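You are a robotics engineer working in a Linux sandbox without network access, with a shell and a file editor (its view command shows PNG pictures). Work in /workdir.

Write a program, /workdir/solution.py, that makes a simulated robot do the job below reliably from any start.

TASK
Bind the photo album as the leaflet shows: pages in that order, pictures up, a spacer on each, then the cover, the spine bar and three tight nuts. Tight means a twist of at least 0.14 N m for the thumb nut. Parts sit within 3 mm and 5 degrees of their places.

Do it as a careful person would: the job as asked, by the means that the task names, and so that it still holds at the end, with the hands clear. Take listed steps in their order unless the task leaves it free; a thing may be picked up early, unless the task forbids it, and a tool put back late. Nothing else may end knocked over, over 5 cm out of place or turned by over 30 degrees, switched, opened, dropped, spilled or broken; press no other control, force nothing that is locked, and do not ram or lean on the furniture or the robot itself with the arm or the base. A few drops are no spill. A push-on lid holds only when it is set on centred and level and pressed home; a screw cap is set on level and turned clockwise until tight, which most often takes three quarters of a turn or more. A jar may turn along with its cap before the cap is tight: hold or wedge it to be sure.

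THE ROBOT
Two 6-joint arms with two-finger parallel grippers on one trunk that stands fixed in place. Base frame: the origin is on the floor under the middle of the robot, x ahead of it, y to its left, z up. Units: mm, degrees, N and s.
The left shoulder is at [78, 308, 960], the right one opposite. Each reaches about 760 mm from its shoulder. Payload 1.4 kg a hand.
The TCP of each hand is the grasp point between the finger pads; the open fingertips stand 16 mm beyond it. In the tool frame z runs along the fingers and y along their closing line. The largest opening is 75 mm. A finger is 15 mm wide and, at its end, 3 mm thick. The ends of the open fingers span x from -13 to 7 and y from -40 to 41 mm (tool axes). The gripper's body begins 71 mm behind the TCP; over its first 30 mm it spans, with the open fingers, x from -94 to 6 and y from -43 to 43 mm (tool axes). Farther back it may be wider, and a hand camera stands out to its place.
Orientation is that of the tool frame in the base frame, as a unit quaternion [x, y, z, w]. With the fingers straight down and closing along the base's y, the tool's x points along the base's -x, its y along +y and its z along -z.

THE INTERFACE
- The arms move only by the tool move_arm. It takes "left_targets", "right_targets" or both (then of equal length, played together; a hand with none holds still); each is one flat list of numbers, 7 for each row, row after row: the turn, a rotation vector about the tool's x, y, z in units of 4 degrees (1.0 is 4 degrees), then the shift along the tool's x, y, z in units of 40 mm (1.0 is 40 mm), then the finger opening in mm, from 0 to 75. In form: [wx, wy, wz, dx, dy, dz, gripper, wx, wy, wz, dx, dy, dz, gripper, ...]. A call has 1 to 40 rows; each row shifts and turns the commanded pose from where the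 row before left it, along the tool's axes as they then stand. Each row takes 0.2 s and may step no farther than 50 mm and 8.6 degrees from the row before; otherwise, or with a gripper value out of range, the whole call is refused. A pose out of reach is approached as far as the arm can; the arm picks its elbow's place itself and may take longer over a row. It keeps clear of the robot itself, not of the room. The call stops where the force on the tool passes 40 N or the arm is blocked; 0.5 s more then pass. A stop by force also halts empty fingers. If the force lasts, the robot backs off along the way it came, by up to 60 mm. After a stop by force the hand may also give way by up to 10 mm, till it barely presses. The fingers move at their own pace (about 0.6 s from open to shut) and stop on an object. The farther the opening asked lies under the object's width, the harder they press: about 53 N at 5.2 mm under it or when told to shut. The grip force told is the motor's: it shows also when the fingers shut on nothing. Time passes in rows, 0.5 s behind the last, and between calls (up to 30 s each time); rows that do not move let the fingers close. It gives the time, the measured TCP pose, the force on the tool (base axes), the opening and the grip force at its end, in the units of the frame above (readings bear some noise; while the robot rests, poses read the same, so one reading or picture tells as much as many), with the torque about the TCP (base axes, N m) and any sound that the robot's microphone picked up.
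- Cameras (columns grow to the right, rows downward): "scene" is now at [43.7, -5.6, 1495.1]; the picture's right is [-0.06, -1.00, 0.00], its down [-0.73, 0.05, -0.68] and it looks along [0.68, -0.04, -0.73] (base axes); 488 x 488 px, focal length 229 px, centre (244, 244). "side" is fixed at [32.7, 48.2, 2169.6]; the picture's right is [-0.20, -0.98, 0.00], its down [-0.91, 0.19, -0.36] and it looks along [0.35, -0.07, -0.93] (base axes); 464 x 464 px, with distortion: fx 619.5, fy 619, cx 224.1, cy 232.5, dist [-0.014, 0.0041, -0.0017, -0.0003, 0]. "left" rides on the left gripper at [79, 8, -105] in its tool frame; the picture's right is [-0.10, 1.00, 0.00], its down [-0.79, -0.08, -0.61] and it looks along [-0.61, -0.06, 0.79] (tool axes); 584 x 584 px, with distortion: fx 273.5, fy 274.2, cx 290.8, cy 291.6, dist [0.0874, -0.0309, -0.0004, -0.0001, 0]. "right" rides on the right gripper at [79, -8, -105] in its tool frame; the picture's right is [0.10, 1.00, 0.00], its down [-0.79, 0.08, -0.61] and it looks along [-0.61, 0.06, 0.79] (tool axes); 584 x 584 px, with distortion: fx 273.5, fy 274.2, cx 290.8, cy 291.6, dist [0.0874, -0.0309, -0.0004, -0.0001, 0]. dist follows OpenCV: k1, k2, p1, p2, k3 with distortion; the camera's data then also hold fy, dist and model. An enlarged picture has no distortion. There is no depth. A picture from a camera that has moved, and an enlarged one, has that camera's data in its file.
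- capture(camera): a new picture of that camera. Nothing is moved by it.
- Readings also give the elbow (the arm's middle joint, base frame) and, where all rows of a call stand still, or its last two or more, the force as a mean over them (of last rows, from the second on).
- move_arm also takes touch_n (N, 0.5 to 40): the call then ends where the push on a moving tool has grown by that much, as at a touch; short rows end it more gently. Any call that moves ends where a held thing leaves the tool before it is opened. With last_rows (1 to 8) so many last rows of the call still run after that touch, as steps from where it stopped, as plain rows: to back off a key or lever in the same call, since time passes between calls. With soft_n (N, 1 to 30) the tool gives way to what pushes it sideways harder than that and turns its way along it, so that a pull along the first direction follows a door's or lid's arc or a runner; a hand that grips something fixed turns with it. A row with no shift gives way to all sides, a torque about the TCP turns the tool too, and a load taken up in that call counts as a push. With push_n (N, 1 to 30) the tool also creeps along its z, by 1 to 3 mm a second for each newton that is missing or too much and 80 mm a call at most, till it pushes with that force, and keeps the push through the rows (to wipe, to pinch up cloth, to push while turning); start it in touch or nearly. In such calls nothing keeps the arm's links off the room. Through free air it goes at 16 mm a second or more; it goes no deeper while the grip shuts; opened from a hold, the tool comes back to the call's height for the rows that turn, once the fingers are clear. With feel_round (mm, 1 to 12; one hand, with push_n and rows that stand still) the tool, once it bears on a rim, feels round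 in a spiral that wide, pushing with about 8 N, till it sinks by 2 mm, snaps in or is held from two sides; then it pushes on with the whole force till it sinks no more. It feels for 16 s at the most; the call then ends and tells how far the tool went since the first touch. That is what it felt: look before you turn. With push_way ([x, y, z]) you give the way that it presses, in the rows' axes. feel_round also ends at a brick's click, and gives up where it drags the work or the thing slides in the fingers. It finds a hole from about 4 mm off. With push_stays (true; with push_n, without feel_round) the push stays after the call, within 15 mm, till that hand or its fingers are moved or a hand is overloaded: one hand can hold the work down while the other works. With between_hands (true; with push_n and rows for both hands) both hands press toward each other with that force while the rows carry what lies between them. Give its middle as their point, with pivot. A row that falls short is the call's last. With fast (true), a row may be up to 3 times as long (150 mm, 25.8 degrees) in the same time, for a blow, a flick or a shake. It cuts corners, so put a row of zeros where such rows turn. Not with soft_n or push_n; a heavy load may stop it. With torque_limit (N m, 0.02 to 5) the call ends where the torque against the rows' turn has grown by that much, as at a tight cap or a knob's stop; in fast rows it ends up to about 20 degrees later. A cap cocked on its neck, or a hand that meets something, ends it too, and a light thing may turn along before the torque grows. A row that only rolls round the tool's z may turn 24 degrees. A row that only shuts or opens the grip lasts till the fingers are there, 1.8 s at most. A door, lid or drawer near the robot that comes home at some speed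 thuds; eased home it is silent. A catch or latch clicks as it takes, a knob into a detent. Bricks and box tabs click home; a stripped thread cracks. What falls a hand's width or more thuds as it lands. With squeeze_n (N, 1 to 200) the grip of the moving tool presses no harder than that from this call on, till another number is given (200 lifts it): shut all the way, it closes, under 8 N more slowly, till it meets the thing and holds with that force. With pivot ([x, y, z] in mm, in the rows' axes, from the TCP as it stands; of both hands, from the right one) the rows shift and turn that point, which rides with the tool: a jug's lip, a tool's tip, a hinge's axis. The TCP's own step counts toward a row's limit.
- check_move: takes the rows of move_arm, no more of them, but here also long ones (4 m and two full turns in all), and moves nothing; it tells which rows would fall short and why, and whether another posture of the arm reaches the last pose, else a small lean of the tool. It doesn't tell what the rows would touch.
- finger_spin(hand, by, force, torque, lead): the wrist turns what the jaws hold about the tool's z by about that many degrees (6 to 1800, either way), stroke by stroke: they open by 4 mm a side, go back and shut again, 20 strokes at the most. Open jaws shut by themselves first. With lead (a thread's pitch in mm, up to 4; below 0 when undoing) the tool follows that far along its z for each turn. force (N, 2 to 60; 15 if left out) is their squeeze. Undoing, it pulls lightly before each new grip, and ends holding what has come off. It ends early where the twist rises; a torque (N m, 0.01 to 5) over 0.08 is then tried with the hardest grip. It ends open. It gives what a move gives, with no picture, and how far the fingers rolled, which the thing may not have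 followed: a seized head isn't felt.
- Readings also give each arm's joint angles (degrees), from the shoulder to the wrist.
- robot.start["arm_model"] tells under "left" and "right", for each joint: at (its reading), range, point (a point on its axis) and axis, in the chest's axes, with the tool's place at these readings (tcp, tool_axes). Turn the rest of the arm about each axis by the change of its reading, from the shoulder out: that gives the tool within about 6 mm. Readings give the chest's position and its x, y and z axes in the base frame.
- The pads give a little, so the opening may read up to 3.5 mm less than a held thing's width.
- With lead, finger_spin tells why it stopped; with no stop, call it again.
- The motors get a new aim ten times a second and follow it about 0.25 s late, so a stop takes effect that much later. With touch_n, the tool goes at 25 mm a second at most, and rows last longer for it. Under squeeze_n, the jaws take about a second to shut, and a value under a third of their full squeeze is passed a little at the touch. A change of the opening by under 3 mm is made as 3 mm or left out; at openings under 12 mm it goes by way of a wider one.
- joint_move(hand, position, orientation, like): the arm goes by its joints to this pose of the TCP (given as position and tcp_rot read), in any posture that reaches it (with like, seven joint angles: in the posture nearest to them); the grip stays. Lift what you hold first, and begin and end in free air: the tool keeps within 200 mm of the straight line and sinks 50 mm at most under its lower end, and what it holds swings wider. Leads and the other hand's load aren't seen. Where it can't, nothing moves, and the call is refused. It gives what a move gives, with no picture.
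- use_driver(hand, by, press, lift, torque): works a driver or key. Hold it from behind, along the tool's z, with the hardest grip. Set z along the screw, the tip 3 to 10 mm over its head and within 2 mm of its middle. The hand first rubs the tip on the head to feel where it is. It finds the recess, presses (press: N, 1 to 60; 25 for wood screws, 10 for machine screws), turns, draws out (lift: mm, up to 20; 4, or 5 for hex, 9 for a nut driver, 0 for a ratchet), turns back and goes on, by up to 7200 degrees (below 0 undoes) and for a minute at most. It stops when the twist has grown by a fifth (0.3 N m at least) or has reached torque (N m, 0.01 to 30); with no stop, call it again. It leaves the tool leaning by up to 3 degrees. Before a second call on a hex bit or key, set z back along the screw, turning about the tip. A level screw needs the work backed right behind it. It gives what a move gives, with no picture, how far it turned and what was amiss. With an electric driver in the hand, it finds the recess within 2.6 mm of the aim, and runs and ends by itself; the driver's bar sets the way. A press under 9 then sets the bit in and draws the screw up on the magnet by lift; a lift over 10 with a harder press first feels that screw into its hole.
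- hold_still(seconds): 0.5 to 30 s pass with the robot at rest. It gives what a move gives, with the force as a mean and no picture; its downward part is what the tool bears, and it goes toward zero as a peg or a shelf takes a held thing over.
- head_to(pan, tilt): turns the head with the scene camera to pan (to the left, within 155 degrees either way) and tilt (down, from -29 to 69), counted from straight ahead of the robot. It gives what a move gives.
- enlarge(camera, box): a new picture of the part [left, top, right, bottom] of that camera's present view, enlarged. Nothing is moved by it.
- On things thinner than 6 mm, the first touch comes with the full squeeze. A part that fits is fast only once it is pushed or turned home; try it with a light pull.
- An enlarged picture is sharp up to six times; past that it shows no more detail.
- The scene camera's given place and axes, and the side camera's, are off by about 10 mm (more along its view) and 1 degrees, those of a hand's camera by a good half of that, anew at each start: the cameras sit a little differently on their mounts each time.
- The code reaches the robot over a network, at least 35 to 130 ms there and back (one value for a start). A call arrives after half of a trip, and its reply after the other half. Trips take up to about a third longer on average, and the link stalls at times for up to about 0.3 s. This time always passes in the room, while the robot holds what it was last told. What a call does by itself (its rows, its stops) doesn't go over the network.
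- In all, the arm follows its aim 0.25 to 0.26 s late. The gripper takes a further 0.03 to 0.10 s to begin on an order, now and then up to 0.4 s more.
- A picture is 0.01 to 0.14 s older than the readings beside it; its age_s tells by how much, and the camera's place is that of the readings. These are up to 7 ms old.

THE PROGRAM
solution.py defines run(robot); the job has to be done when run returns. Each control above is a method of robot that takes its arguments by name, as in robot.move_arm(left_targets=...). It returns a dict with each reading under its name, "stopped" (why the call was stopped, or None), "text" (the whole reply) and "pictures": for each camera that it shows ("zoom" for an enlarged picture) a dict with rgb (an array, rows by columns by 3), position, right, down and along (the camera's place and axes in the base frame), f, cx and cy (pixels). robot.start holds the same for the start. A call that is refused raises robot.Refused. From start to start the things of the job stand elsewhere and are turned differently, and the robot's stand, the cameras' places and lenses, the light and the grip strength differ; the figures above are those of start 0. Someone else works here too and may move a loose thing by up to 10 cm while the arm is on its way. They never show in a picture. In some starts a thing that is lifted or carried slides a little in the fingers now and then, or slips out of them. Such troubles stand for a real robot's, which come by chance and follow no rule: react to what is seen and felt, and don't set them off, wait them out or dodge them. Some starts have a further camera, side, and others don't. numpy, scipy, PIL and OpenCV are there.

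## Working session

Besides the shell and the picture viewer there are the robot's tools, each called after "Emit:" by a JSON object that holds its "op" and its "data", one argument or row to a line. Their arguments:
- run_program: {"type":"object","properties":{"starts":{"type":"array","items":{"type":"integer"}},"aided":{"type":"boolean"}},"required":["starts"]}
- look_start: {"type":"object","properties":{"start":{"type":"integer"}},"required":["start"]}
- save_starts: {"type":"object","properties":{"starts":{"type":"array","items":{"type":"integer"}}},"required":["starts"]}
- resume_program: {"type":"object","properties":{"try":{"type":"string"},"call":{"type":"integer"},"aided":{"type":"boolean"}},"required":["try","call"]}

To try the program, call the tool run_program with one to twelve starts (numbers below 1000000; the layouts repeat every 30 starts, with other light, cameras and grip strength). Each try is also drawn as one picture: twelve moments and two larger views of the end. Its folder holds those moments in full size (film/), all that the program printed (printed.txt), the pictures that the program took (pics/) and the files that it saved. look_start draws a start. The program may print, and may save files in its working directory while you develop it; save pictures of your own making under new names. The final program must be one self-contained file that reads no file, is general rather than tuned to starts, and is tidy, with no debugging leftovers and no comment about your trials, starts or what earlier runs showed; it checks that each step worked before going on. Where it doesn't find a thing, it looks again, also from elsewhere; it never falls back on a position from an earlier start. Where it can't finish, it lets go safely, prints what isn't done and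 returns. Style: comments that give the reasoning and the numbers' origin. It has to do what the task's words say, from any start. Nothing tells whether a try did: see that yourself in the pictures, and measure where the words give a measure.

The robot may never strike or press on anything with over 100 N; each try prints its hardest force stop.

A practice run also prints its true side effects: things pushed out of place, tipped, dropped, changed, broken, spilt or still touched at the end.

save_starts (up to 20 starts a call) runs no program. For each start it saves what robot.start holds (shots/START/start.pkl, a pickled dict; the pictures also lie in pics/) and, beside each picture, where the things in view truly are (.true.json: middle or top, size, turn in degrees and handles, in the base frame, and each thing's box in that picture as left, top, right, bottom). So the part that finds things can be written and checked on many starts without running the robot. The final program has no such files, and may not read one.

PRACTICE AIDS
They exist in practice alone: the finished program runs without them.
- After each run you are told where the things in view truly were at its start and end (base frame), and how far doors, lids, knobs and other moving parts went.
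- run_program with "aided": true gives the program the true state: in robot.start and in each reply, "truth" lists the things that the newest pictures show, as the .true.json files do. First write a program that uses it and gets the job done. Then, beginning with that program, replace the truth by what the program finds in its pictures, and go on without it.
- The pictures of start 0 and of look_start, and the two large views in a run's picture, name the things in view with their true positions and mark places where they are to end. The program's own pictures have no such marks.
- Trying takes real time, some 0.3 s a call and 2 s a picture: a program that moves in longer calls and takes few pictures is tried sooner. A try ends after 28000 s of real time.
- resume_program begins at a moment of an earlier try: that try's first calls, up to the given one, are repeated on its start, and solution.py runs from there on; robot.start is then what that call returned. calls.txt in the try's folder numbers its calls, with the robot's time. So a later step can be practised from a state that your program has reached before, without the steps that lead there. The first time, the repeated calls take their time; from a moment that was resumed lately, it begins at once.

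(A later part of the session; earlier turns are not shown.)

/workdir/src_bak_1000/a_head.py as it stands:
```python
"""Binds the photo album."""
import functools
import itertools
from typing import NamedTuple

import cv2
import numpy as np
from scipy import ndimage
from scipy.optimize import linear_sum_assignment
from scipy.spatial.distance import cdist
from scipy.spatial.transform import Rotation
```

```bash
cd /workdir; ls; wc -l src/*.py; cat src/a_head.py src/b_geom.py src/c_vision.py
```

```text
am.py
am2.py
ba.py
build.py
chk.py
e1.py
e2.py
e3.py
e4.py
ed.py
fake.py
fb.py
kin.py
lg
mont.py
nuts_all.pkl
nuts_true.pkl
off.py
pics
poses9.pkl
poses9b.pkl
probe.npy
probe.pkl
runs
sh.py
shots
solution.py
src
src_bak_0508
src_bak_1000
st.py
st2.py
start0
t.py
t2.py
t3.py
v
    14 src/a_head.py
    71 src/b_geom.py
   292 src/c_vision.py
   124 src/d_things.py
    52 src/dev.py
   339 src/e_arm.py
   166 src/f_bench.py
   246 src/g_survey.py
   248 src/h_stack.py
   271 src/i_nuts.py
    99 src/j_run.py
    16 src/x1.py
     7 src/x2.py
    10 src/x3.py
    62 src/x4.py
    34 src/x5.py
    17 src/x6.py
    45 src/x7.py
   110 src/x_base.py
  2223 total
"""Binds the photo album."""
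import contextlib
import functools
import itertools
from typing import NamedTuple

import cv2
import numpy as np
from scipy import ndimage
from scipy.optimize import linear_sum_assignment
from scipy.spatial.distance import cdist
from scipy.spatial.transform import Rotation


# ---------------------------------------------------------------- geometry
# Poses are 4 x 4 matrices; lengths are in mm and angles in degrees throughout.

def unit(v):
    v = np.asarray(v, float)
    return v / np.linalg.norm(v, axis=-1, keepdims=True)


def rot(v):
    return Rotation.from_rotvec(np.radians(np.asarray(v, float))).as_matrix()


def rotvec(R):
    return np.degrees(Rotation.from_matrix(R).as_rotvec())


def pose(R=None, p=(0, 0, 0)):
    T = np.eye(4)
    if R is not None:
        T[:3, :3] = R
    T[:3, 3] = p
    return T


def shift(x=0, y=0, z=0):
    return pose(p=(x, y, z))


def turn(x=0, y=0, z=0):
    return pose(rot((x, y, z)))


def inv(T):
    return pose(T[:3, :3].T, -T[:3, :3].T @ T[:3, 3])


def apply(T, X):
    return np.asarray(X, float) @ T[:3, :3].T + T[:3, 3]


def axes(z, y):
    """The pose at the origin whose z axis is z and whose y axis is nearest to y."""
    z = unit(z)
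    y = unit(y - z * (z @ np.asarray(y, float)))
    return pose(np.c_[np.cross(y, z), y, z])


def motion(x, centre):
    """The rigid motion that turns by x[:3] about a centre and then shifts by x[3:]."""
    R = rot(x[:3])
    return pose(R, centre - R @ centre + x[3:])


def offset(A, B):
    """Turn and shift, in the outer frame's axes, that lead from pose A to pose B."""
    return np.r_[rotvec(B[:3, :3] @ A[:3, :3].T), B[:3, 3] - A[:3, 3]]


def gap(A, B):
    x = offset(A, B)
    return np.linalg.norm(x[3:]), np.linalg.norm(x[:3])


def blend(A, B, s):
    return motion(s * offset(A, B), A[:3, 3]) @ A


def heading(T):
    return np.degrees(np.arctan2(T[1, 0], T[0, 0]))


# ---------------------------------------------------------------- pictures

class View:
    """One picture with its lens and the pose T that its camera is believed to have."""

    def __init__(self, picture, T):
        self.rgb = picture['rgb']
        self.f = np.array([picture['f'], picture.get('fy', picture['f'])], float)
        # The given centre counts from the picture's corner, arrays count from the first pixel's middle.
        self.c = np.array([picture['cx'], picture['cy']], float) - 0.5
        self.dist = np.asarray(picture.get('dist', np.zeros(5)), float)
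        self.size = self.rgb.shape[0]
        self.T = T
        self.screens, self.balls = [], np.zeros((0, 4))      # the things and arms that may be in the way
        # On a logarithmic scale an edge is as strong in the shade as in the light.
        self.log = np.log(cv2.GaussianBlur(self.rgb.astype(np.float32), (0, 0), 0.7) + 12)

    @property
    def eye(self):
        return self.T[:3, 3]

    def bend(self, u):
        a, b = u[..., 0], u[..., 1]
        k1, k2, p1, p2, _ = self.dist
        r2 = np.minimum(a * a + b * b, 2.5)
        k = 1 + k1 * r2 + k2 * r2 * r2
        return np.stack([a * k + 2 * p1 * a * b + p2 * (r2 + 2 * a * a),
                         b * k + p1 * (r2 + 2 * b * b) + 2 * p2 * a * b], -1)

    def px(self, X):
        x = apply(inv(self.T), X)
        return self.bend(x[..., :2] / np.maximum(x[..., 2:], 1e-3)) * self.f + self.c

    def ray(self, pixel):
        v = u = (np.asarray(pixel, float) - self.c) / self.f
        for _ in range(8):
            u = u + v - self.bend(u)
        return unit(np.concatenate([u, np.ones_like(u[..., :1])], -1) @ self.T[:3, :3].T)

    def on_level(self, pixel, z):
        d = self.ray(pixel)
        return self.eye + d * (z - self.eye[2]) / d[..., 2:]

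    def shows(self, pixel, margin=0):
        return ((pixel >= margin) & (pixel <= self.size - 1 - margin)).all(-1)

    def colours(self, X):
        return sample(self.rgb, self.px(X)).astype(np.float32)


def sample(image, pixel):
    """Bilinear values of an image at an array of pixel positions."""
    flat = np.clip(pixel, -9, 9999).astype(np.float32).reshape(-1, 2)
    rows = np.resize(flat, (-(-len(flat) // 1024), 1024, 2))
    values = cv2.remap(image, rows, None, cv2.INTER_LINEAR, borderMode=cv2.BORDER_REPLICATE)
    return values.reshape(-1, *image.shape[2:])[:len(flat)].reshape(*pixel.shape[:-1], *image.shape[2:])


class Shape:
    """A thing as the edges that a camera can see of it, and as boxes that hide what is behind."""

    def __init__(self):
        self.boxes, self.rods, self.rows = [], [], np.zeros((0, 12))

    def line(self, a, b, n1, n2=(0, 0, 0), step=2.0):
        """An edge between faces with the normals n1 and n2, or a line drawn on the face n1."""
        a, b = np.asarray(a, float), np.asarray(b, float)
        n = max(int(np.linalg.norm(b - a) / step), 1)
        points = a + np.outer((np.arange(n) + 0.5) / n, b - a)
        rest = np.r_[unit(b - a), n1, n2]
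        self.rows = np.vstack([self.rows, np.c_[points, np.tile(rest, (n, 1))]])
        return self

    def ring(self, x, y, z, radius, n=16, lower=False):
        """A circle on a level face, or the lower rim of a cylinder, of which only the near half shows."""
        a = np.arange(n) * 2 * np.pi / n
        out = np.c_[np.cos(a), np.sin(a), np.zeros(n)]
        face = out if lower else np.tile([0, 0, 1.0], (n, 1))
        self.rows = np.vstack([self.rows, np.c_[(x, y, z) + radius * out, np.cross([0, 0, 1], out), face, 0 * out]])
        return self

    def box(self, *spans, edges=True):
        spans = np.array(spans, float)
        self.boxes.append(spans)
        for k, i, j in itertools.product(range(3 * edges), (0, 1), (0, 1)):
            a, b = (k + 1) % 3, (k + 2) % 3
            ends = np.zeros((2, 3))
            ends[:, k], ends[:, a], ends[:, b] = spans[k], spans[a, i], spans[b, j]
            self.line(*ends, np.eye(3)[a] * (2 * i - 1), np.eye(3)[b] * (2 * j - 1))
        return self

    def rod(self, x, y, low, high, radius):
        self.rods.append((x, y, low, high, radius))
        return self

    @functools.cache
    def skin(self):
        """Points along the edges of the boxes, at most 20 mm apart."""
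        points = []
        for spans in self.boxes:
            grid = np.array(list(itertools.product(*(np.linspace(a, b, int((b - a) / 20) + 2) for a, b in spans))))
            points.append(grid[(grid[..., None] == spans).any(2).sum(1) > 1])
        return np.vstack(points)

    def edges(self, T, eye):
        """Points and directions of the edges that face an eye, with the thing at pose T."""
        eye = apply(inv(T), eye)
        P, D, N1, N2 = np.split(self.rows, 4, axis=1)
        sight = unit(eye - P)
        # An edge between two visible faces of one colour is too faint to be of use.
        facing = ((sight * N1).sum(1) > 0.02) != ((sight * N2).sum(1) > 0.02)
        P, D = [P[facing]], [D[facing]]
        for x, y, low, high, radius in self.rods:
            side = radius * unit([eye[1] - y, x - eye[0], 0])
            axis = np.array([[x, y, z] for z in np.arange(low + 0.75, high, 1.5)])
            P += [axis + side, axis - side]
            D += [np.tile([0, 0, 1.0], (2 * len(axis), 1))]
        return apply(T, np.vstack(P)), np.vstack(D) @ T[:3, :3].T


def hidden(points, eye, things, balls):
    """Which points lie behind a box of one of the things (shape, pose) or a ball (x, y, z, radius)."""
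    behind = np.zeros(len(points), bool)
    for shape, T in things:
        P = apply(inv(T), points)
        D = apply(inv(T), eye) - P + 1e-9
        for spans in shape.boxes:
            # The boxes are shrunk a little, so that they don't hide their own edges.
            t0, t1 = (spans[:, 0] + 0.3 - P) / D, (spans[:, 1] - 0.3 - P) / D
            near, far = np.minimum(t0, t1).max(1), np.maximum(t0, t1).min(1)
            behind |= (near < far) & (far > 0) & (near < 1)
    centres = balls[:, :3] - eye
    depth = unit(points - eye) @ centres.T
    pierced = (centres ** 2).sum(1) - depth ** 2 < balls[:, 3] ** 2
    between = (depth > 30) & (depth < np.linalg.norm(points - eye, axis=1)[:, None])
    return behind | (pierced & between).any(1)


def outline(view, things):
    """The edge points and directions of the things that a view should show."""
    P, D = map(np.vstack, zip(*(shape.edges(T, view.eye) for shape, T in things)))
    keep = view.shows(view.px(P), 4) & ((P - view.eye) @ view.T[:3, 2] > 20)
    P, D = P[keep], D[keep]
    # One point to a cell of 4 pixels, or far and crowded edges would outvote the near ones.
    keep = np.unique(view.px(P) // 4 @ (1, 1000), return_index=True)[1]
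    P, D = P[keep], D[keep]
    keep = ~hidden(P, view.eye, [*things, *view.screens], view.balls)
    return P[keep], D[keep]


def probe(view, P, D, centre, spread):
    """Looks for edges along the normals of the predicted ones, as far as the pose is uncertain.

    Gives, for each point, how it moves along its normal with the six numbers of a motion about
    `centre`, and the offsets and weights of the edges found. The unit is the error to be expected
    of one edge point: 0.6 pixels for the picture and 0.15 mm for the model."""
    u = view.px(P)
    along = unit(view.px(P + 0.1 * D) - u + 1e-9)
    normal = along[:, ::-1] * (1, -1)
    J = np.stack([((view.px(apply(motion(0.05 * e, centre), P)) - u) * normal).sum(1) / 0.05 for e in np.eye(6)], 1)
    reach = int(np.clip(2.5 * np.percentile(np.linalg.norm(J @ spread, axis=1), 75) + 3, 4, 70))
    step = 0.5 if reach <= 10 else 1.0
    at = np.arange(-reach - 1, reach + 1.01, step)
    grid = u[:, None] + at[:, None] * normal[:, None]
    profile = sum(sample(view.log, grid + k * along[:, None]) for k in (-1.5, 0, 1.5)) / 3
    slope = np.linalg.norm(np.gradient(profile, step, axis=1), axis=2) * view.shows(grid, 1)
    a, b, c = slope[:, :-2], slope[:, 1:-1], slope[:, 2:]
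    peak = np.where((b > a) & (b >= c) & (a > 0) & (c > 0), b, 0)
    where = at[1:-1] + step * 0.5 * (a - c) / np.minimum(a - 2 * b + c, -1e-9)
    best = np.argsort(-peak, axis=1)[:, :8]
    # Grain gives slopes of about 0.02 a pixel, a clear edge 0.1 and more.
    peak = np.maximum(np.take_along_axis(peak, best, 1) - 0.025, 0)
    where = np.take_along_axis(where, best, 1) * (peak > 0)
    error = np.hypot(0.6, 0.15 * view.f[0] / np.linalg.norm(P - view.eye, axis=1))[:, None]
    return J / error, where / error, peak / (peak + 0.05)


def settle(J, where, weight, x, pull, widths):
    """Draws the motion x to the edges near it, with a kernel that narrows; pull(x) is the prior."""
    for width in widths:
        near = weight * np.exp(-0.5 * ((where - (J @ x)[:, None]) / width) ** 2)
        share = near * weight
        share /= share.sum(1, keepdims=True) + 1e-9
        trust = near.max(1)
        # Neighbouring points err together: about eight of them count as one measurement.
        H = (J.T * trust) @ J / (8 * width ** 2)
        x = np.linalg.solve(H + pull[0], (J.T * trust) @ (share * where).sum(1) / (8 * width ** 2) + pull[0] @ pull[1])
    return x, trust, H


class Fit(NamedTuple):
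    move: np.ndarray      # the rigid motion that brings the things onto their edges
    quality: float        # the share of the predicted edge points that were found, 0 to 1
    qualities: list       # the same for each view
    spread: np.ndarray    # the covariance of the motion's six numbers


def doubt(degrees, mm):
    """The covariance of a pose that is right within about so many degrees and millimetres."""
    return np.diag(np.r_[np.broadcast_to(degrees, 3), np.broadcast_to(mm, 3)] ** 2.0)


def align(views, things, centre, spread, rounds=1):
    """Moves things as one rigid body onto the edges in the views; spread is the doubt about centre."""
    prior, root = np.linalg.inv(spread), np.linalg.cholesky(spread)
    random = np.random.default_rng(0)
    move, centre = np.eye(4), np.asarray(centre, float)
    for scale in [0.6 ** k for k in range(rounds)] + [0.15, 0]:
        moved, middle = [(shape, move @ T) for shape, T in things], apply(move, centre)
        outlines = [outline(view, moved) for view in views]
        if sum(len(P) for P, _ in outlines) < 12:
            return Fit(move, 0.0, [0.0] * len(views), spread)
        probes = [probe(view, P, D, middle, scale * root) for view, (P, D) in zip(views, outlines) if len(P)]
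        J, where, weight = map(np.vstack, zip(*probes))
        pull = prior, offset(move @ shift(*centre), shift(*centre))
        width = max(scale * np.median(np.linalg.norm(J @ root, axis=1)) / 4, 1.5)
        starts = [np.zeros(6)]
        if scale > 0.15:
            # Repeated edges make false minima: try many motions and follow up the best of them.
            trials = random.normal(size=(4000, 6)) @ root.T * scale
            some = random.permutation(len(J))[:300]
            grid = np.arange(-40, 41) * width / 2
            table = (weight[some, :, None] * np.exp(-0.5 * ((where[some, :, None] - grid) / width) ** 2)).max(1)
            cell = np.clip(np.rint(trials @ J[some].T * 2 / width).astype(int) + 40, 0, 80)
            starts += list(trials[np.argsort(-table[np.arange(len(some)), cell].sum(1))[:20]])
        widths = np.r_[np.geomspace(width, 1.0, 10), 1.0, 1.0]
        x, trust, H = max((settle(J, where, weight, x, pull, widths) for x in starts),
                          key=lambda r: r[1].sum() - 2 * (r[0] - pull[1]) @ prior @ (r[0] - pull[1]))
        move = motion(x, middle) @ move
    parts = np.split(trust, np.cumsum([len(P) for P, _ in outlines])[:-1])
    return Fit(move, trust.mean(), [p.sum() / max(len(p), 12) for p in parts], np.linalg.inv(H + prior))


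def presence(views, things):
    """The share of the things' edge points that the views show just where they are predicted."""
    found = []
    for view in views:
        P, D = outline(view, things)
        if len(P):
            _, where, weight = probe(view, P, D, P[0], np.zeros((6, 6)))
            found += list((weight * np.exp(-0.5 * where ** 2)).max(1))
    return sum(found) / max(len(found), 12)


def carry(views, move):
    """Corrects the pose of a camera's views; the arms, which are seen from it, go along."""
    for view in views:
        view.T = move @ view.T
        view.balls = np.c_[apply(move, view.balls[:, :3]), view.balls[:, 3]]


def level(z, low, high, pitch):
    """A grid of points on the level z; rows run along x and columns along y."""
    x, y = (np.arange(a, b, pitch) for a, b in zip(low, high))
    return np.stack([*np.meshgrid(x, y, indexing='ij'), np.full((len(x), len(y)), z)], -1)


def redraw(views, X):
    """The views as one map of a grid of points, and which of these they show."""
    image, inside = np.zeros(X.shape, np.float32), np.zeros(X.shape[:2], bool)
    for view in views:
        u = view.px(X)
        shown = view.shows(u) & ((X - view.eye) @ view.T[:3, 2] > 20)
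        image[shown] = sample(view.log, u)[shown]
        inside |= shown
    return image, inside


def search(views, shape, z, low, high, headings, pitch=2.0):
    """Where a flat pattern of lines along x and y best fits the level z: (score, pose), best first."""
    image, inside = redraw(views, level(z, low, high, pitch))
    image = cv2.GaussianBlur(image, (0, 0), 1.0)
    inside = cv2.erode(inside.astype(np.uint8), np.ones((7, 7), np.uint8))
    slopes = np.stack(np.gradient(image, axis=(0, 1)), -1) * inside[..., None, None]
    half = int(np.linalg.norm(shape.rows[:, :2], axis=1).max() / pitch) + 1
    scores = np.zeros((len(headings), *inside.shape), np.float32)
    for score, angle in zip(scores, headings):
        R = rot((0, 0, angle))[:2, :2].astype(np.float32)
        strength = np.linalg.norm(slopes @ R, axis=2)
        for k in (0, 1):
            edge = np.maximum(strength[..., k] - strength[..., 1 - k], 0)
            cells = np.rint(shape.rows[abs(shape.rows[:, 3 + k]) < 0.1, :2] @ R.T / pitch).astype(int) + half
            kernel = np.zeros((2 * half + 1,) * 2, np.float32)
            np.add.at(kernel, tuple(cells.T), 1 / len(shape.rows))
            score += cv2.filter2D(edge / (edge + 0.06), -1, kernel, borderType=cv2.BORDER_CONSTANT)
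    best = scores.max(0)
    peaks = np.argwhere((best == ndimage.maximum_filter(best, 5)) & (best > 0.6 * best.max()))
    found = [(best[i, j], shift(low[0] + i * pitch, low[1] + j * pitch, z) @ turn(z=headings[scores[:, i, j].argmax()]))
             for i, j in peaks]
    return sorted(found, key=lambda item: -item[0])
```

```bash
cd /workdir; cat src/d_things.py src/e_arm.py
```

```text
# ---------------------------------------------------------------- the things
# A part's frame has its origin under its middle hole, z up as in the finished album and x toward
# the spine. The jig's frame, at the foot of its middle post, is the world's. All sizes were
# measured in pictures taken from many sides.

X_AXIS, Y_AXIS, UP = np.eye(3)
POSTS = np.array([[0, -58.0, 0], [0, 0, 0], [0, 58.0, 0]])
TIP = 50.0            # height of the posts
TABLE = -40.0         # the jig holds the album's back 40 mm over the table
RAILS = -25.0         # top of the rails on which the strips lie
PAGE_TOPS = 108.0     # fore-edges of the pages that stand in their rack
SLOT_PITCH = 34.0


def jig_shape():
    """The wooden frame, the album's back in it, and the posts."""
    shape = Shape().box((-129, 20.5), (-94.5, 94.5), (-4.5, 0), edges=False)
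    shape.box((-87, 20.5), (-94.5, 94.5), (TABLE, -1), edges=False)
    shape.line((20.6, -93, -0.35), (20.6, 93, -0.35), UP, X_AXIS)
    shape.line((11.5, -84, -0.3), (11.5, 84, -0.3), UP)
    shape.line((-128.8, -70, -4.4), (-128.8, 70, -4.4), -X_AXIS)
    for s in (-1, 1):
        shape.box((-136.8, -87), sorted((s * 72.8, s * 94.5)), (TABLE, -1), edges=False)
        shape.line((-135, s * 94.65, -0.35), (19, s * 94.65, -0.35), UP, s * Y_AXIS)
        shape.line((-128, s * 85.5, -0.1), (10, s * 85.5, -0.1), UP)
        shape.line((-135, s * 94.8, -39), (19, s * 94.8, -39), s * Y_AXIS)
        shape.line((20, s * 94.6, -38), (20, s * 94.6, -2), s * Y_AXIS, X_AXIS)
        shape.line((-136.8, s * 94.3, -38), (-136.8, s * 94.3, -2), s * Y_AXIS, -X_AXIS)
        shape.line((-136.6, s * 72.8, -38), (-136.6, s * 72.8, -7), -s * Y_AXIS, -X_AXIS)
        shape.line((-136.8, s * 74, -39.2), (-136.8, s * 93, -39.2), -X_AXIS)
    for _, y, _ in POSTS:
        shape.rod(0, y, 0, TIP - 3, 2.75).box((-2, 2), (y - 2, y + 2), (0, TIP), edges=False)
    return shape


def part_shape(spine, leaf=0):
    """A strip with three holes, `spine` thick, with or without a leaf `leaf` thick on it."""
    shape = Shape().box((-129 if leaf else -11, 11), (-85, 85), (0, spine))
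    if leaf > spine:
        shape.box((-129, -11.5), (-85, 85), (0, leaf), edges=False)
        shape.line((-129, -85, leaf), (-129, 85, leaf), UP, -X_AXIS)
        for s in (-1, 1):
            shape.line((-129, s * 85, leaf), (-11.5, s * 85, leaf), UP, s * Y_AXIS)
    for _, y, _ in POSTS:
        shape.ring(0, y, spine, 3.0)
    return shape


def nut_shape():
    """A knurled head on a narrower collar."""
    shape = Shape().box((-7, 7), (-7, 7), (0, 14), edges=False).rod(0, 0, 4, 13, 9.8)
    shape.ring(0, 0, 13.85, 9.3, n=48).ring(0, 0, 13.85, 3.7, n=20).ring(0, 0, 3.9, 9.6, n=48, lower=True)
    return shape.ring(0, 0, 0, 6.6, n=32, lower=True)


def post_end_shape():
    """What shows of a post over the spine bar, with the rim of the bar's hole."""
    return Shape().box((-2, 2), (-2, 2), (0, 8), edges=False).rod(0, 0, 0.3, 7.5, 2.8).ring(0, 0, 9.2, 2.0).ring(0, 0, 0, 3.5, n=24)


def leaflet_shape():
    """A board with a grid of four by three panels; x runs to the reader's right and y up."""
    shape = Shape().box((-210, 210), (0, 300), (-4, 0))
    for x in np.linspace(-201.5, 201.5, 5):
        shape.line((x, 8, 0), (x, 270, 0), UP, step=4)
    for y in np.linspace(8, 270, 4):
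        shape.line((-201.5, y, 0), (201.5, y, 0), UP, step=4)
    return shape


def flat_pattern(*rectangles):
    shape = Shape()
    for (x0, x1), (y0, y1) in rectangles:
        corners = [(x0, y0, 0), (x1, y0, 0), (x1, y1, 0), (x0, y1, 0)]
        for a, b in zip(corners, corners[1:] + corners[:1]):
            shape.line(a, b, UP)
    return shape


JIG, LEAFLET, NUT, POST_END = jig_shape(), leaflet_shape(), nut_shape(), post_end_shape()
PROPPED = turn(y=30.6) @ axes(-X_AXIS, UP)      # the leaflet leans back
PANELS = np.array([(x, y, 0) for y in (183, 95.5, 8) for x in (-201.5, -100.75, 0, 100.75)])      # lower left corners
SPACER, BAR, PAGE, COVER = part_shape(3), part_shape(6), part_shape(2, 5), part_shape(5, 5)
STRIPS = SPACER, BAR
# The page rack's frame lies on the level of the pages' tops; its dividers end 80 mm lower.
PAGE_RACK = Shape().box((-100, 100), (-125, 125), (-148, -80), edges=False)
STANDING = shift(0, -2.5, -129) @ axes(Y_AXIS, -X_AXIS)
STRIP_RACK = Shape().box((-48, 48), (-150, 150), (TABLE, RAILS - 9), edges=False)
# The table ends 650 mm either side of the jig; beyond it may stand a wall or other furniture.
ROOM = Shape().box((-450, 450), (-900, 900), (TABLE - 40, TABLE), edges=False)
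for span in ((-900, -660), (660, 900)):
    ROOM.box((-900, 450), span, (TABLE, 900), edges=False)
TRUNK = Shape().box((-200, 150), (-450, 450), (0, 845), edges=False).box((-60, 80), (-50, 50), (845, 1250), edges=False)


class Part:
    def __init__(self, name, shape, T):
        self.name, self.shape, self.T = name, shape, T
        self.home = T                                      # where it was found
        self.in_hand = self.colour = self.way = None
        self.turns = 0.0                                   # how far a nut has been screwed on

    @property
    def width(self):
        """Its size between the fingers."""
        return 19.6 if self.shape is NUT else 22.0 if self.shape in STRIPS else 5.0

    @property
    def thickness(self):
        return self.shape.boxes[0][2, 1]

    @property
    def thing(self):
        return self.shape, self.T

    @property
    def skin(self):
        return apply(self.T, self.shape.skin())

    @property
    def middle(self):
        return apply(self.T, self.shape.boxes[0].mean(1))


# ---------------------------------------------------------------- the arms

class Trouble(Exception):
    """A step that could not be done."""


JOINTS = [0, 1, 3, 4, 5, 6]      # the third of the seven readings belongs to no joint


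PLATE_EDGE = 155, 850            # x and z of the upper front edge of the plate that bears the arms
AMPLE = 8.0                      # an ease (see Arm.ease) that leaves nothing to be wished for


def aside(swing):
    """Joint angles that hold a hand high, and swung outward by an angle."""
    return np.array([-swing, 5.0, 105, 78, 90, -swing])


def leaning(angle):
    """The hand pointing down, and by an angle ahead along x, with its fingers closing along y."""
    return turn(y=-angle) @ axes(-UP, Y_AXIS)


class Chain:
    """The nominal kinematics of one arm, in the base frame."""

    def __init__(self, model, chest):
        self.at = np.array(model['at'])[JOINTS]
        self.low, self.high = np.array(model['range'], float)[JOINTS].T
        self.low[2] = 20      # the elbow is straight at 14 degrees and must not come near it
        self.points = apply(chest, np.array(model['point'])[JOINTS])
        self.axes = unit(np.array(model['axis'])[JOINTS]) @ chest[:3, :3].T
        self.tool = chest @ pose(Rotation.from_matrix(np.transpose(model['tool_axes'])).as_matrix(), model['tcp'])

    def links(self, q):
        """The tool's pose, and a point and the axis of each joint."""
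        R, p, points, directions = np.eye(3), np.zeros(3), [], []
        for step, point, axis in zip(rot(self.axes * (q - self.at)[:, None]), self.points, self.axes):
            points.append(R @ point + p)
            directions.append(R @ axis)
            R = R @ step
            p = points[-1] - R @ point
        return pose(R, p) @ self.tool, np.array(points), np.array(directions)

    def solve(self, T, q):
        """Joint angles near q that give the pose T, whatever their limits; None if there are none."""
        scale = np.array([3.0, 3, 3, 1, 1, 1])
        for _ in range(40):
            tool, points, directions = self.links(q)
            error = offset(tool, T) * scale
            if abs(error).max() < 0.02:
                return q
            J = twists(directions, points, tool[:3, 3]) * scale[:, None]
            step = np.linalg.solve(J.T @ J + 0.01 * np.eye(6), J.T @ error)
            q = q + step * min(1, 20 / abs(step).max())
        return None


def twists(directions, points, at):
    """How a pose at a place turns and shifts for one degree about each of these axes (columns)."""
    return np.vstack([directions.T, np.radians(np.cross(directions, at - points)).T])


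def finger_shape(opening):
    """The outline of the fingers as their own camera sees it, in the tool frame."""
    shape = Shape()
    for s in (-1, 1):
        for a, b, normal in (((5.0, 3.7, 11.6), (5.8, 7.3, -11.9), X_AXIS),
                             ((8.2, 6.7, -16.3), (9.6, 17.2, -43.5), X_AXIS),
                             ((6.7, 0.5, 13.2), (6.6, 2.5, 13.3), X_AXIS),
                             ((4.2, 0.25, 16.2), (-2.9, 0.2, 16.1), -s * Y_AXIS),
                             ((-9.2, -0.2, 13.2), (-51.7, 2.3, -35.5), -s * Y_AXIS)):
            shape.line(*((np.add(end, (0, opening / 2, 0)) * (1, s, 1)) for end in (a, b)), normal, step=0.7)
    return shape


@functools.lru_cache
def hand_balls(opening):
    """The hand as balls (x, y, z, radius) in the tool frame."""
    balls = []
    # Each finger is a wedge: at the depth z it reaches from x = far to 7 and is 2 r thick.
    for z, far, r in ((14, -7, 2), (10, -11, 2.2), (5, -16, 2.6), (0, -20, 3), (-6, -26, 3.5), (-13, -33, 4),
                      (-21, -42, 5.5), (-31, -55, 7.5), (-44, -80, 11), (-60, -94, 16)):
        for x in np.linspace(far + r, 7 - r, int((7 - far) / (1.6 * r)) + 1):
            balls += [(x, s * (opening / 2 + r), z, r) for s in (-1, 1)]
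    balls += [(x, y, -84, 20) for x in np.linspace(-76, -12, 4) for y in np.linspace(-27, 27, 3)]      # the body
    balls += [(-44, 0, z, 36) for z in (-120, -145, -170)]                                            # its motor
    balls += [(x, 0, -125, 12) for x in range(0, 80, 18)] + [(86, 0, -114, 24)]                       # the camera
    return np.array(balls)


class Arm:
    """One arm, moved in the world's frame by a model of where its hand truly is.

    The readings are the motors'; the hand lies some millimetres and degrees from them. The model
    has 28 numbers, which a Kalman filter learns from what the hand's camera sees: the pose of the
    arm's base (6), the joints' zeros (6), their sag under the hand's weight (3), the play of the
    first joint (1), the camera's seat (6), and a rest (6) that is forgotten as the hand travels."""

    BASE, ZEROS, SAG, PLAY, SEAT, REST = slice(0, 6), slice(6, 12), slice(12, 15), 15, slice(16, 22), slice(22, 28)
    # Means and spreads as found by fitting the model to several arms; the fourth joint errs most.
    MEAN = np.r_[np.zeros(6), 0, 0.5, 0, 2.0, 0, 0, 0, 0.5, 0.5, 0.12, np.zeros(12)]
    SPREAD = np.r_[1, 1, 1.2, 15, 12, 10, 0.7, 1, 1, 2.2, 1.7, 1, 0.3, 0.4, 0.4, 0.04,
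                   0.4, 0.4, 0.4, 1, 1, 1, 0.15, 0.15, 0.15, 0.7, 0.7, 0.7]
    # How far (degrees) each joint stays behind its aim by friction; the first one's play is included.
    SLACK = np.array([0.25, 0.25, 0.3, 0.3, 0.2, 0.15])

    def __init__(self, robot, side):
        start = robot.start
        self.robot, self.side, self.sign = robot, side, 1 if side == 'left' else -1
        self.chain = Chain(start['arm_model'][side], pose(np.transpose(start['chest axes']), start['chest position']))
        self.base = np.eye(4)
        self.state, self.spread = self.MEAN.copy(), np.diag(self.SPREAD ** 2)
        self.sense, self.trim, self.lag = np.zeros(6), np.zeros(6), 0.0
        self.grip, self.held = 75.0, None
        self.q = np.array(start[side + '_joint angles'])[JOINTS]
        self.read(start)
        self.aim, self.goal, self.parked = self.reading, self.q, aside(np.clip(-self.q[0], 20, 45))
        self.mount = inv(self.reading) @ camera_pose(start['pictures'][side])

    # ---- the model

    def read(self, reply):
        self.reply = reply
        self.reading = pose(Rotation.from_quat(reply[self.side + '_tcp_rot']).as_matrix(), reply[self.side + '_position'])
        self.opening = reply[self.side + '_opening']
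        self.force = np.array(reply[self.side + '_contact_force'])
        self.torque = np.array(reply[self.side + '_torque'])
        angles = np.array(reply[self.side + '_joint angles'])[JOINTS]
        # The TCP's position is read more finely than the angles of the three large joints.
        tool, points, directions = self.chain.links(angles)
        J = twists(directions, points, tool[:3, 3]) / np.array([0.1, 0.1, 0.1, 0.2, 0.2, 0.2])[:, None]
        error = offset(tool, self.reading) / np.array([0.1, 0.1, 0.1, 0.2, 0.2, 0.2])
        self.arrive(angles + np.linalg.solve(J.T @ J + np.eye(6) / 0.06 ** 2, J.T @ error))

    def arrive(self, q):
        """Takes note that the motors have come to the angles q."""
        self.lag = np.clip(self.lag + (q[0] - self.q[0]) / max(self.state[self.PLAY], 0.03), -1, 1)
        keep = np.ones(28)
        keep[self.REST] = np.exp(-abs(q - self.q).max() / 12)
        self.state = self.state * keep
        self.spread = self.spread * np.outer(keep, keep) + np.diag((1 - keep ** 2) * self.SPREAD ** 2)
        self.q = q
        self.carry_load()

    def carry_load(self):
        if self.held:
            self.held.T = self.hand @ self.held.in_hand

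    def loads(self, q):
        """The lever (100 mm) of the hand's weight about the second, fourth and fifth joint, as columns."""
        tool, points, directions = self.chain.links(q)
        lever = -np.cross(directions, apply(tool, (-25, 0, -85)) - points)[:, 2] / 100
        return np.diag(lever - (0, 4, 0, 0, 0, 0))[:, [1, 3, 4]]

    def bends(self, q):
        return self.state[self.ZEROS] + self.loads(q) @ self.state[self.SAG]

    def mounted(self):
        """The pose of the nominal arm's base in the world, and that of the hand on its tool."""
        seat = self.state[self.SEAT]
        return self.base @ motion(self.state[self.BASE], self.chain.points[0]), pose(rot(seat[:3]), seat[3:])

    def links(self, q):
        base, seat = self.mounted()
        tool, points, directions = self.chain.links(q + self.bends(q))
        hand = base @ tool @ seat
        return motion(self.state[self.REST], hand[:3, 3]) @ hand, apply(base, points), directions @ base[:3, :3].T

    @property
    def angles(self):
        """The joint angles now, with the first joint's play taken out."""
        return self.q - np.eye(6)[0] * self.lag * self.state[self.PLAY]

    @property
    def hand(self):
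        return self.links(self.angles)[0]

    def solve(self, T, seed=None):
        """The joint angles that bring the hand to the world pose T, or None."""
        seed = self.goal if seed is None else np.asarray(seed, float)
        base, seat = self.mounted()
        q = self.chain.solve(inv(base) @ inv(motion(self.state[self.REST], T[:3, 3])) @ T @ inv(seat), seed)
        return None if q is None else q - self.bends(q - self.bends(q))

    def posture(self, T):
        """The joint angles for a world pose that keep farthest from the joints' limits."""
        seeds = [0, 50, 80, 20, 90, 0], [50, 60, 110, -60, 140, 90], [50, 60, 110, -60, 40, -90]
        return max((self.solve(T, seed) for seed in (self.goal, *seeds)), key=self.margin)

    def margin(self, q):
        """How far the arm is from the nearest of its limits, in degrees or in steps of 2 mm."""
        if q is None:
            return -99.0
        # The robot keeps its wrist, the hand's motor and the camera this far off its base plate.
        tool, points, _ = self.chain.links(q)
        places = np.vstack([points[3], apply(tool, [(-44, 0, -167), (86, 0, -114), (-94, 0, -75)])])
        room = np.linalg.norm(np.maximum(places[:, ::2] - PLATE_EDGE, 0), axis=1) - (63, 48, 36, 42)
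        return min(*(q - self.chain.low), *(self.chain.high - q), *(room / 2))

    def ease(self, q):
        """The margin, in which a stretched elbow counts too: under 50 degrees the hand's height is unsteady."""
        return -99.0 if q is None else min(self.margin(q), (q[2] - self.chain.low[2]) / 4)

    def sensitivity(self):
        """How the hand's pose changes with each number of the model."""
        hand, points, directions = self.links(self.angles)
        at, R, B = hand[:3, 3], hand[:3, :3], self.base[:3, :3]
        J = twists(directions, points, at)
        return np.hstack([twists(B.T, points[:1], at), np.vstack([0 * B, B]), J, J @ self.loads(self.q),
                          -self.lag * J[:, :1], np.kron(np.eye(2), R), np.eye(6)])

    def doubt(self):
        J = self.sensitivity()
        return J @ self.spread @ J.T + doubt(0.05, 0.2)

    def learn(self, hand, spread):
        """Takes in that the hand was seen at this pose, with this doubt left."""
        before = self.doubt()
        gain = self.spread @ self.sensitivity().T @ np.linalg.inv(before)
        for _ in range(3):
            self.state = self.state + gain @ offset(self.hand, hand)
        after = np.linalg.inv(np.linalg.inv(before) + np.linalg.inv(spread + doubt(0.03, 0.1)))
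        self.spread = self.spread - gain @ (before - after) @ gain.T
        self.carry_load()

    def balls(self, q=None, opening=None, seen_by_own=False):
        """The hand and the arm as balls in the world; the hand's camera doesn't hide its own view."""
        hand, points, directions = self.links(self.angles if q is None else q)
        own = hand_balls(round(self.opening if opening is None else opening))
        own = own[own[:, 0] < 10] if seen_by_own else own
        arm = np.vstack([np.linspace(points[1], points[2], 5), np.linspace(points[2], points[3], 7),
                         points[4], points[4] + 0.7 * (points[4] - apply(hand, (-44, 0, -167)))])
        return np.vstack([np.c_[apply(hand, own[:, :3]), own[:, 3]], np.c_[arm, np.full(len(arm), 44.0)]])

    # ---- moving

    def follow(self, path, grip=None, **options):
        """Moves through a list of joint angles; tells whether a limit on the torque ended the move.

        Each aim lies ahead of its goal by the joint's slack, on the side toward which it moves."""
        self.grip = self.grip if grip is None else float(grip)
        aims, last = [self.aim], self.goal
        for q in path:
            self.sense = np.clip(self.sense + (q - last) / 0.1, -1, 1)
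            self.trim = self.trim * np.exp(-abs(q - last).max() / 25)
            lead = self.trim + self.sense * self.SLACK
            n, longest = 0, 1.0
            while longest >= 1:      # rows of at most 30 mm and 8 degrees
                n = int(n * longest) + 1
                poses = [self.chain.links(last + (q - last) * (i + 1) / n + lead)[0] for i in range(n)]
                longest = max(max(np.divide(gap(a, b), (30, 8))) for a, b in zip(aims[-1:] + poses, poses))
            aims += poses
            last = q
        self.goal = last
        for k in range(1, len(aims), 40):
            steps = [inv(a) @ b for a, b in zip(aims[k - 1:k + 39], aims[k:k + 40])]
            rows = [float(v) for D in steps for v in (*rotvec(D[:3, :3]) / 4, *D[:3, 3] / 40, self.grip)]
            reply = self.robot.move_arm(**{self.side + '_targets': rows}, **options)
            if len(path) > 1 and not reply['stopped']:
                self.arrive(path[-2])
            self.read(reply)
            self.aim = aims[-1]
            if reply['stopped']:
                log('STOPPED', self.side, reply['stopped'], self.force, self.opening)  # dev
                self.aim, self.goal = self.reading, self.angles
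                self.sense, self.trim = np.zeros(6), np.zeros(6)
                self.refresh()
                if 'torque' not in reply['stopped']:
                    raise Trouble(f'the {self.side} arm was stopped')
                return True
        self.check_load()
        return False

    def trace(self, poses, seed=None):
        """The joint angles along a list of world poses, or None where the arm cannot follow them."""
        path = [self.goal if seed is None else seed]
        for T in poses:
            path.append(self.solve(T, path[-1]))
            if self.margin(path[-1]) < 0:
                return None
        return path[1:]

    def line(self, *corners, step=15.0, spin=5.0, **options):
        """Moves the hand along straight lines through these poses, at most `step` mm and `spin` degrees a row."""
        poses = []
        for A, B in itertools.pairwise([self.links(self.goal)[0], *corners]):
            n = int(max(np.divide(gap(A, B), (step, spin)))) + 1
            poses += [blend(A, B, (i + 1) / n) for i in range(n)]
        path = self.trace(poses)
        if path is None:
            raise Trouble(f'the {self.side} arm cannot reach far enough')
        return self.follow(path, **options)

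    def rebase(self):
        """Lets the next move count from where the arm has come to, not from where it was sent."""
        self.trim = np.clip(self.trim + self.goal - self.angles, -1.2, 1.2)
        self.goal = self.angles

    def home_in(self, T, points=((0, 0, 0),), within=0.8, tries=5):
        """Corrects the hand by its readings until these points of it are that near their places."""
        for _ in range(tries):
            if np.linalg.norm(apply(self.hand, points) - apply(T, points), axis=1).max() < within:
                break
            self.rebase()
            self.line(T)

    def refresh(self):
        """Reads the arm anew: it creeps a little after each move."""
        self.read(self.robot.hold_still(seconds=0.5))
        self.check_load()

    # ---- holding

    def grips(self, part):
        """Whether the fingers have stopped at the part's width; the pads give by up to 3.5 mm."""
        return -3.5 < self.opening - part.width < 1.2

    def check_load(self):
        if self.held and self.opening < self.held.width - 3.5:
            part, self.held = self.held, None
            raise Trouble(f'the {part.name} has slipped from the {self.side} hand')

    def take(self, part):
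        self.held, part.in_hand = part, inv(self.hand) @ part.T

    def shut(self, squeeze):
        self.follow([self.goal], grip=0, squeeze_n=squeeze)

    def open(self, opening):
        self.held = None
        self.follow([self.goal], grip=opening)


def camera_pose(picture):
    R = np.transpose([picture['right'], picture['down'], picture['along']])
    return pose(Rotation.from_matrix(R).as_matrix(), picture['position'])
```

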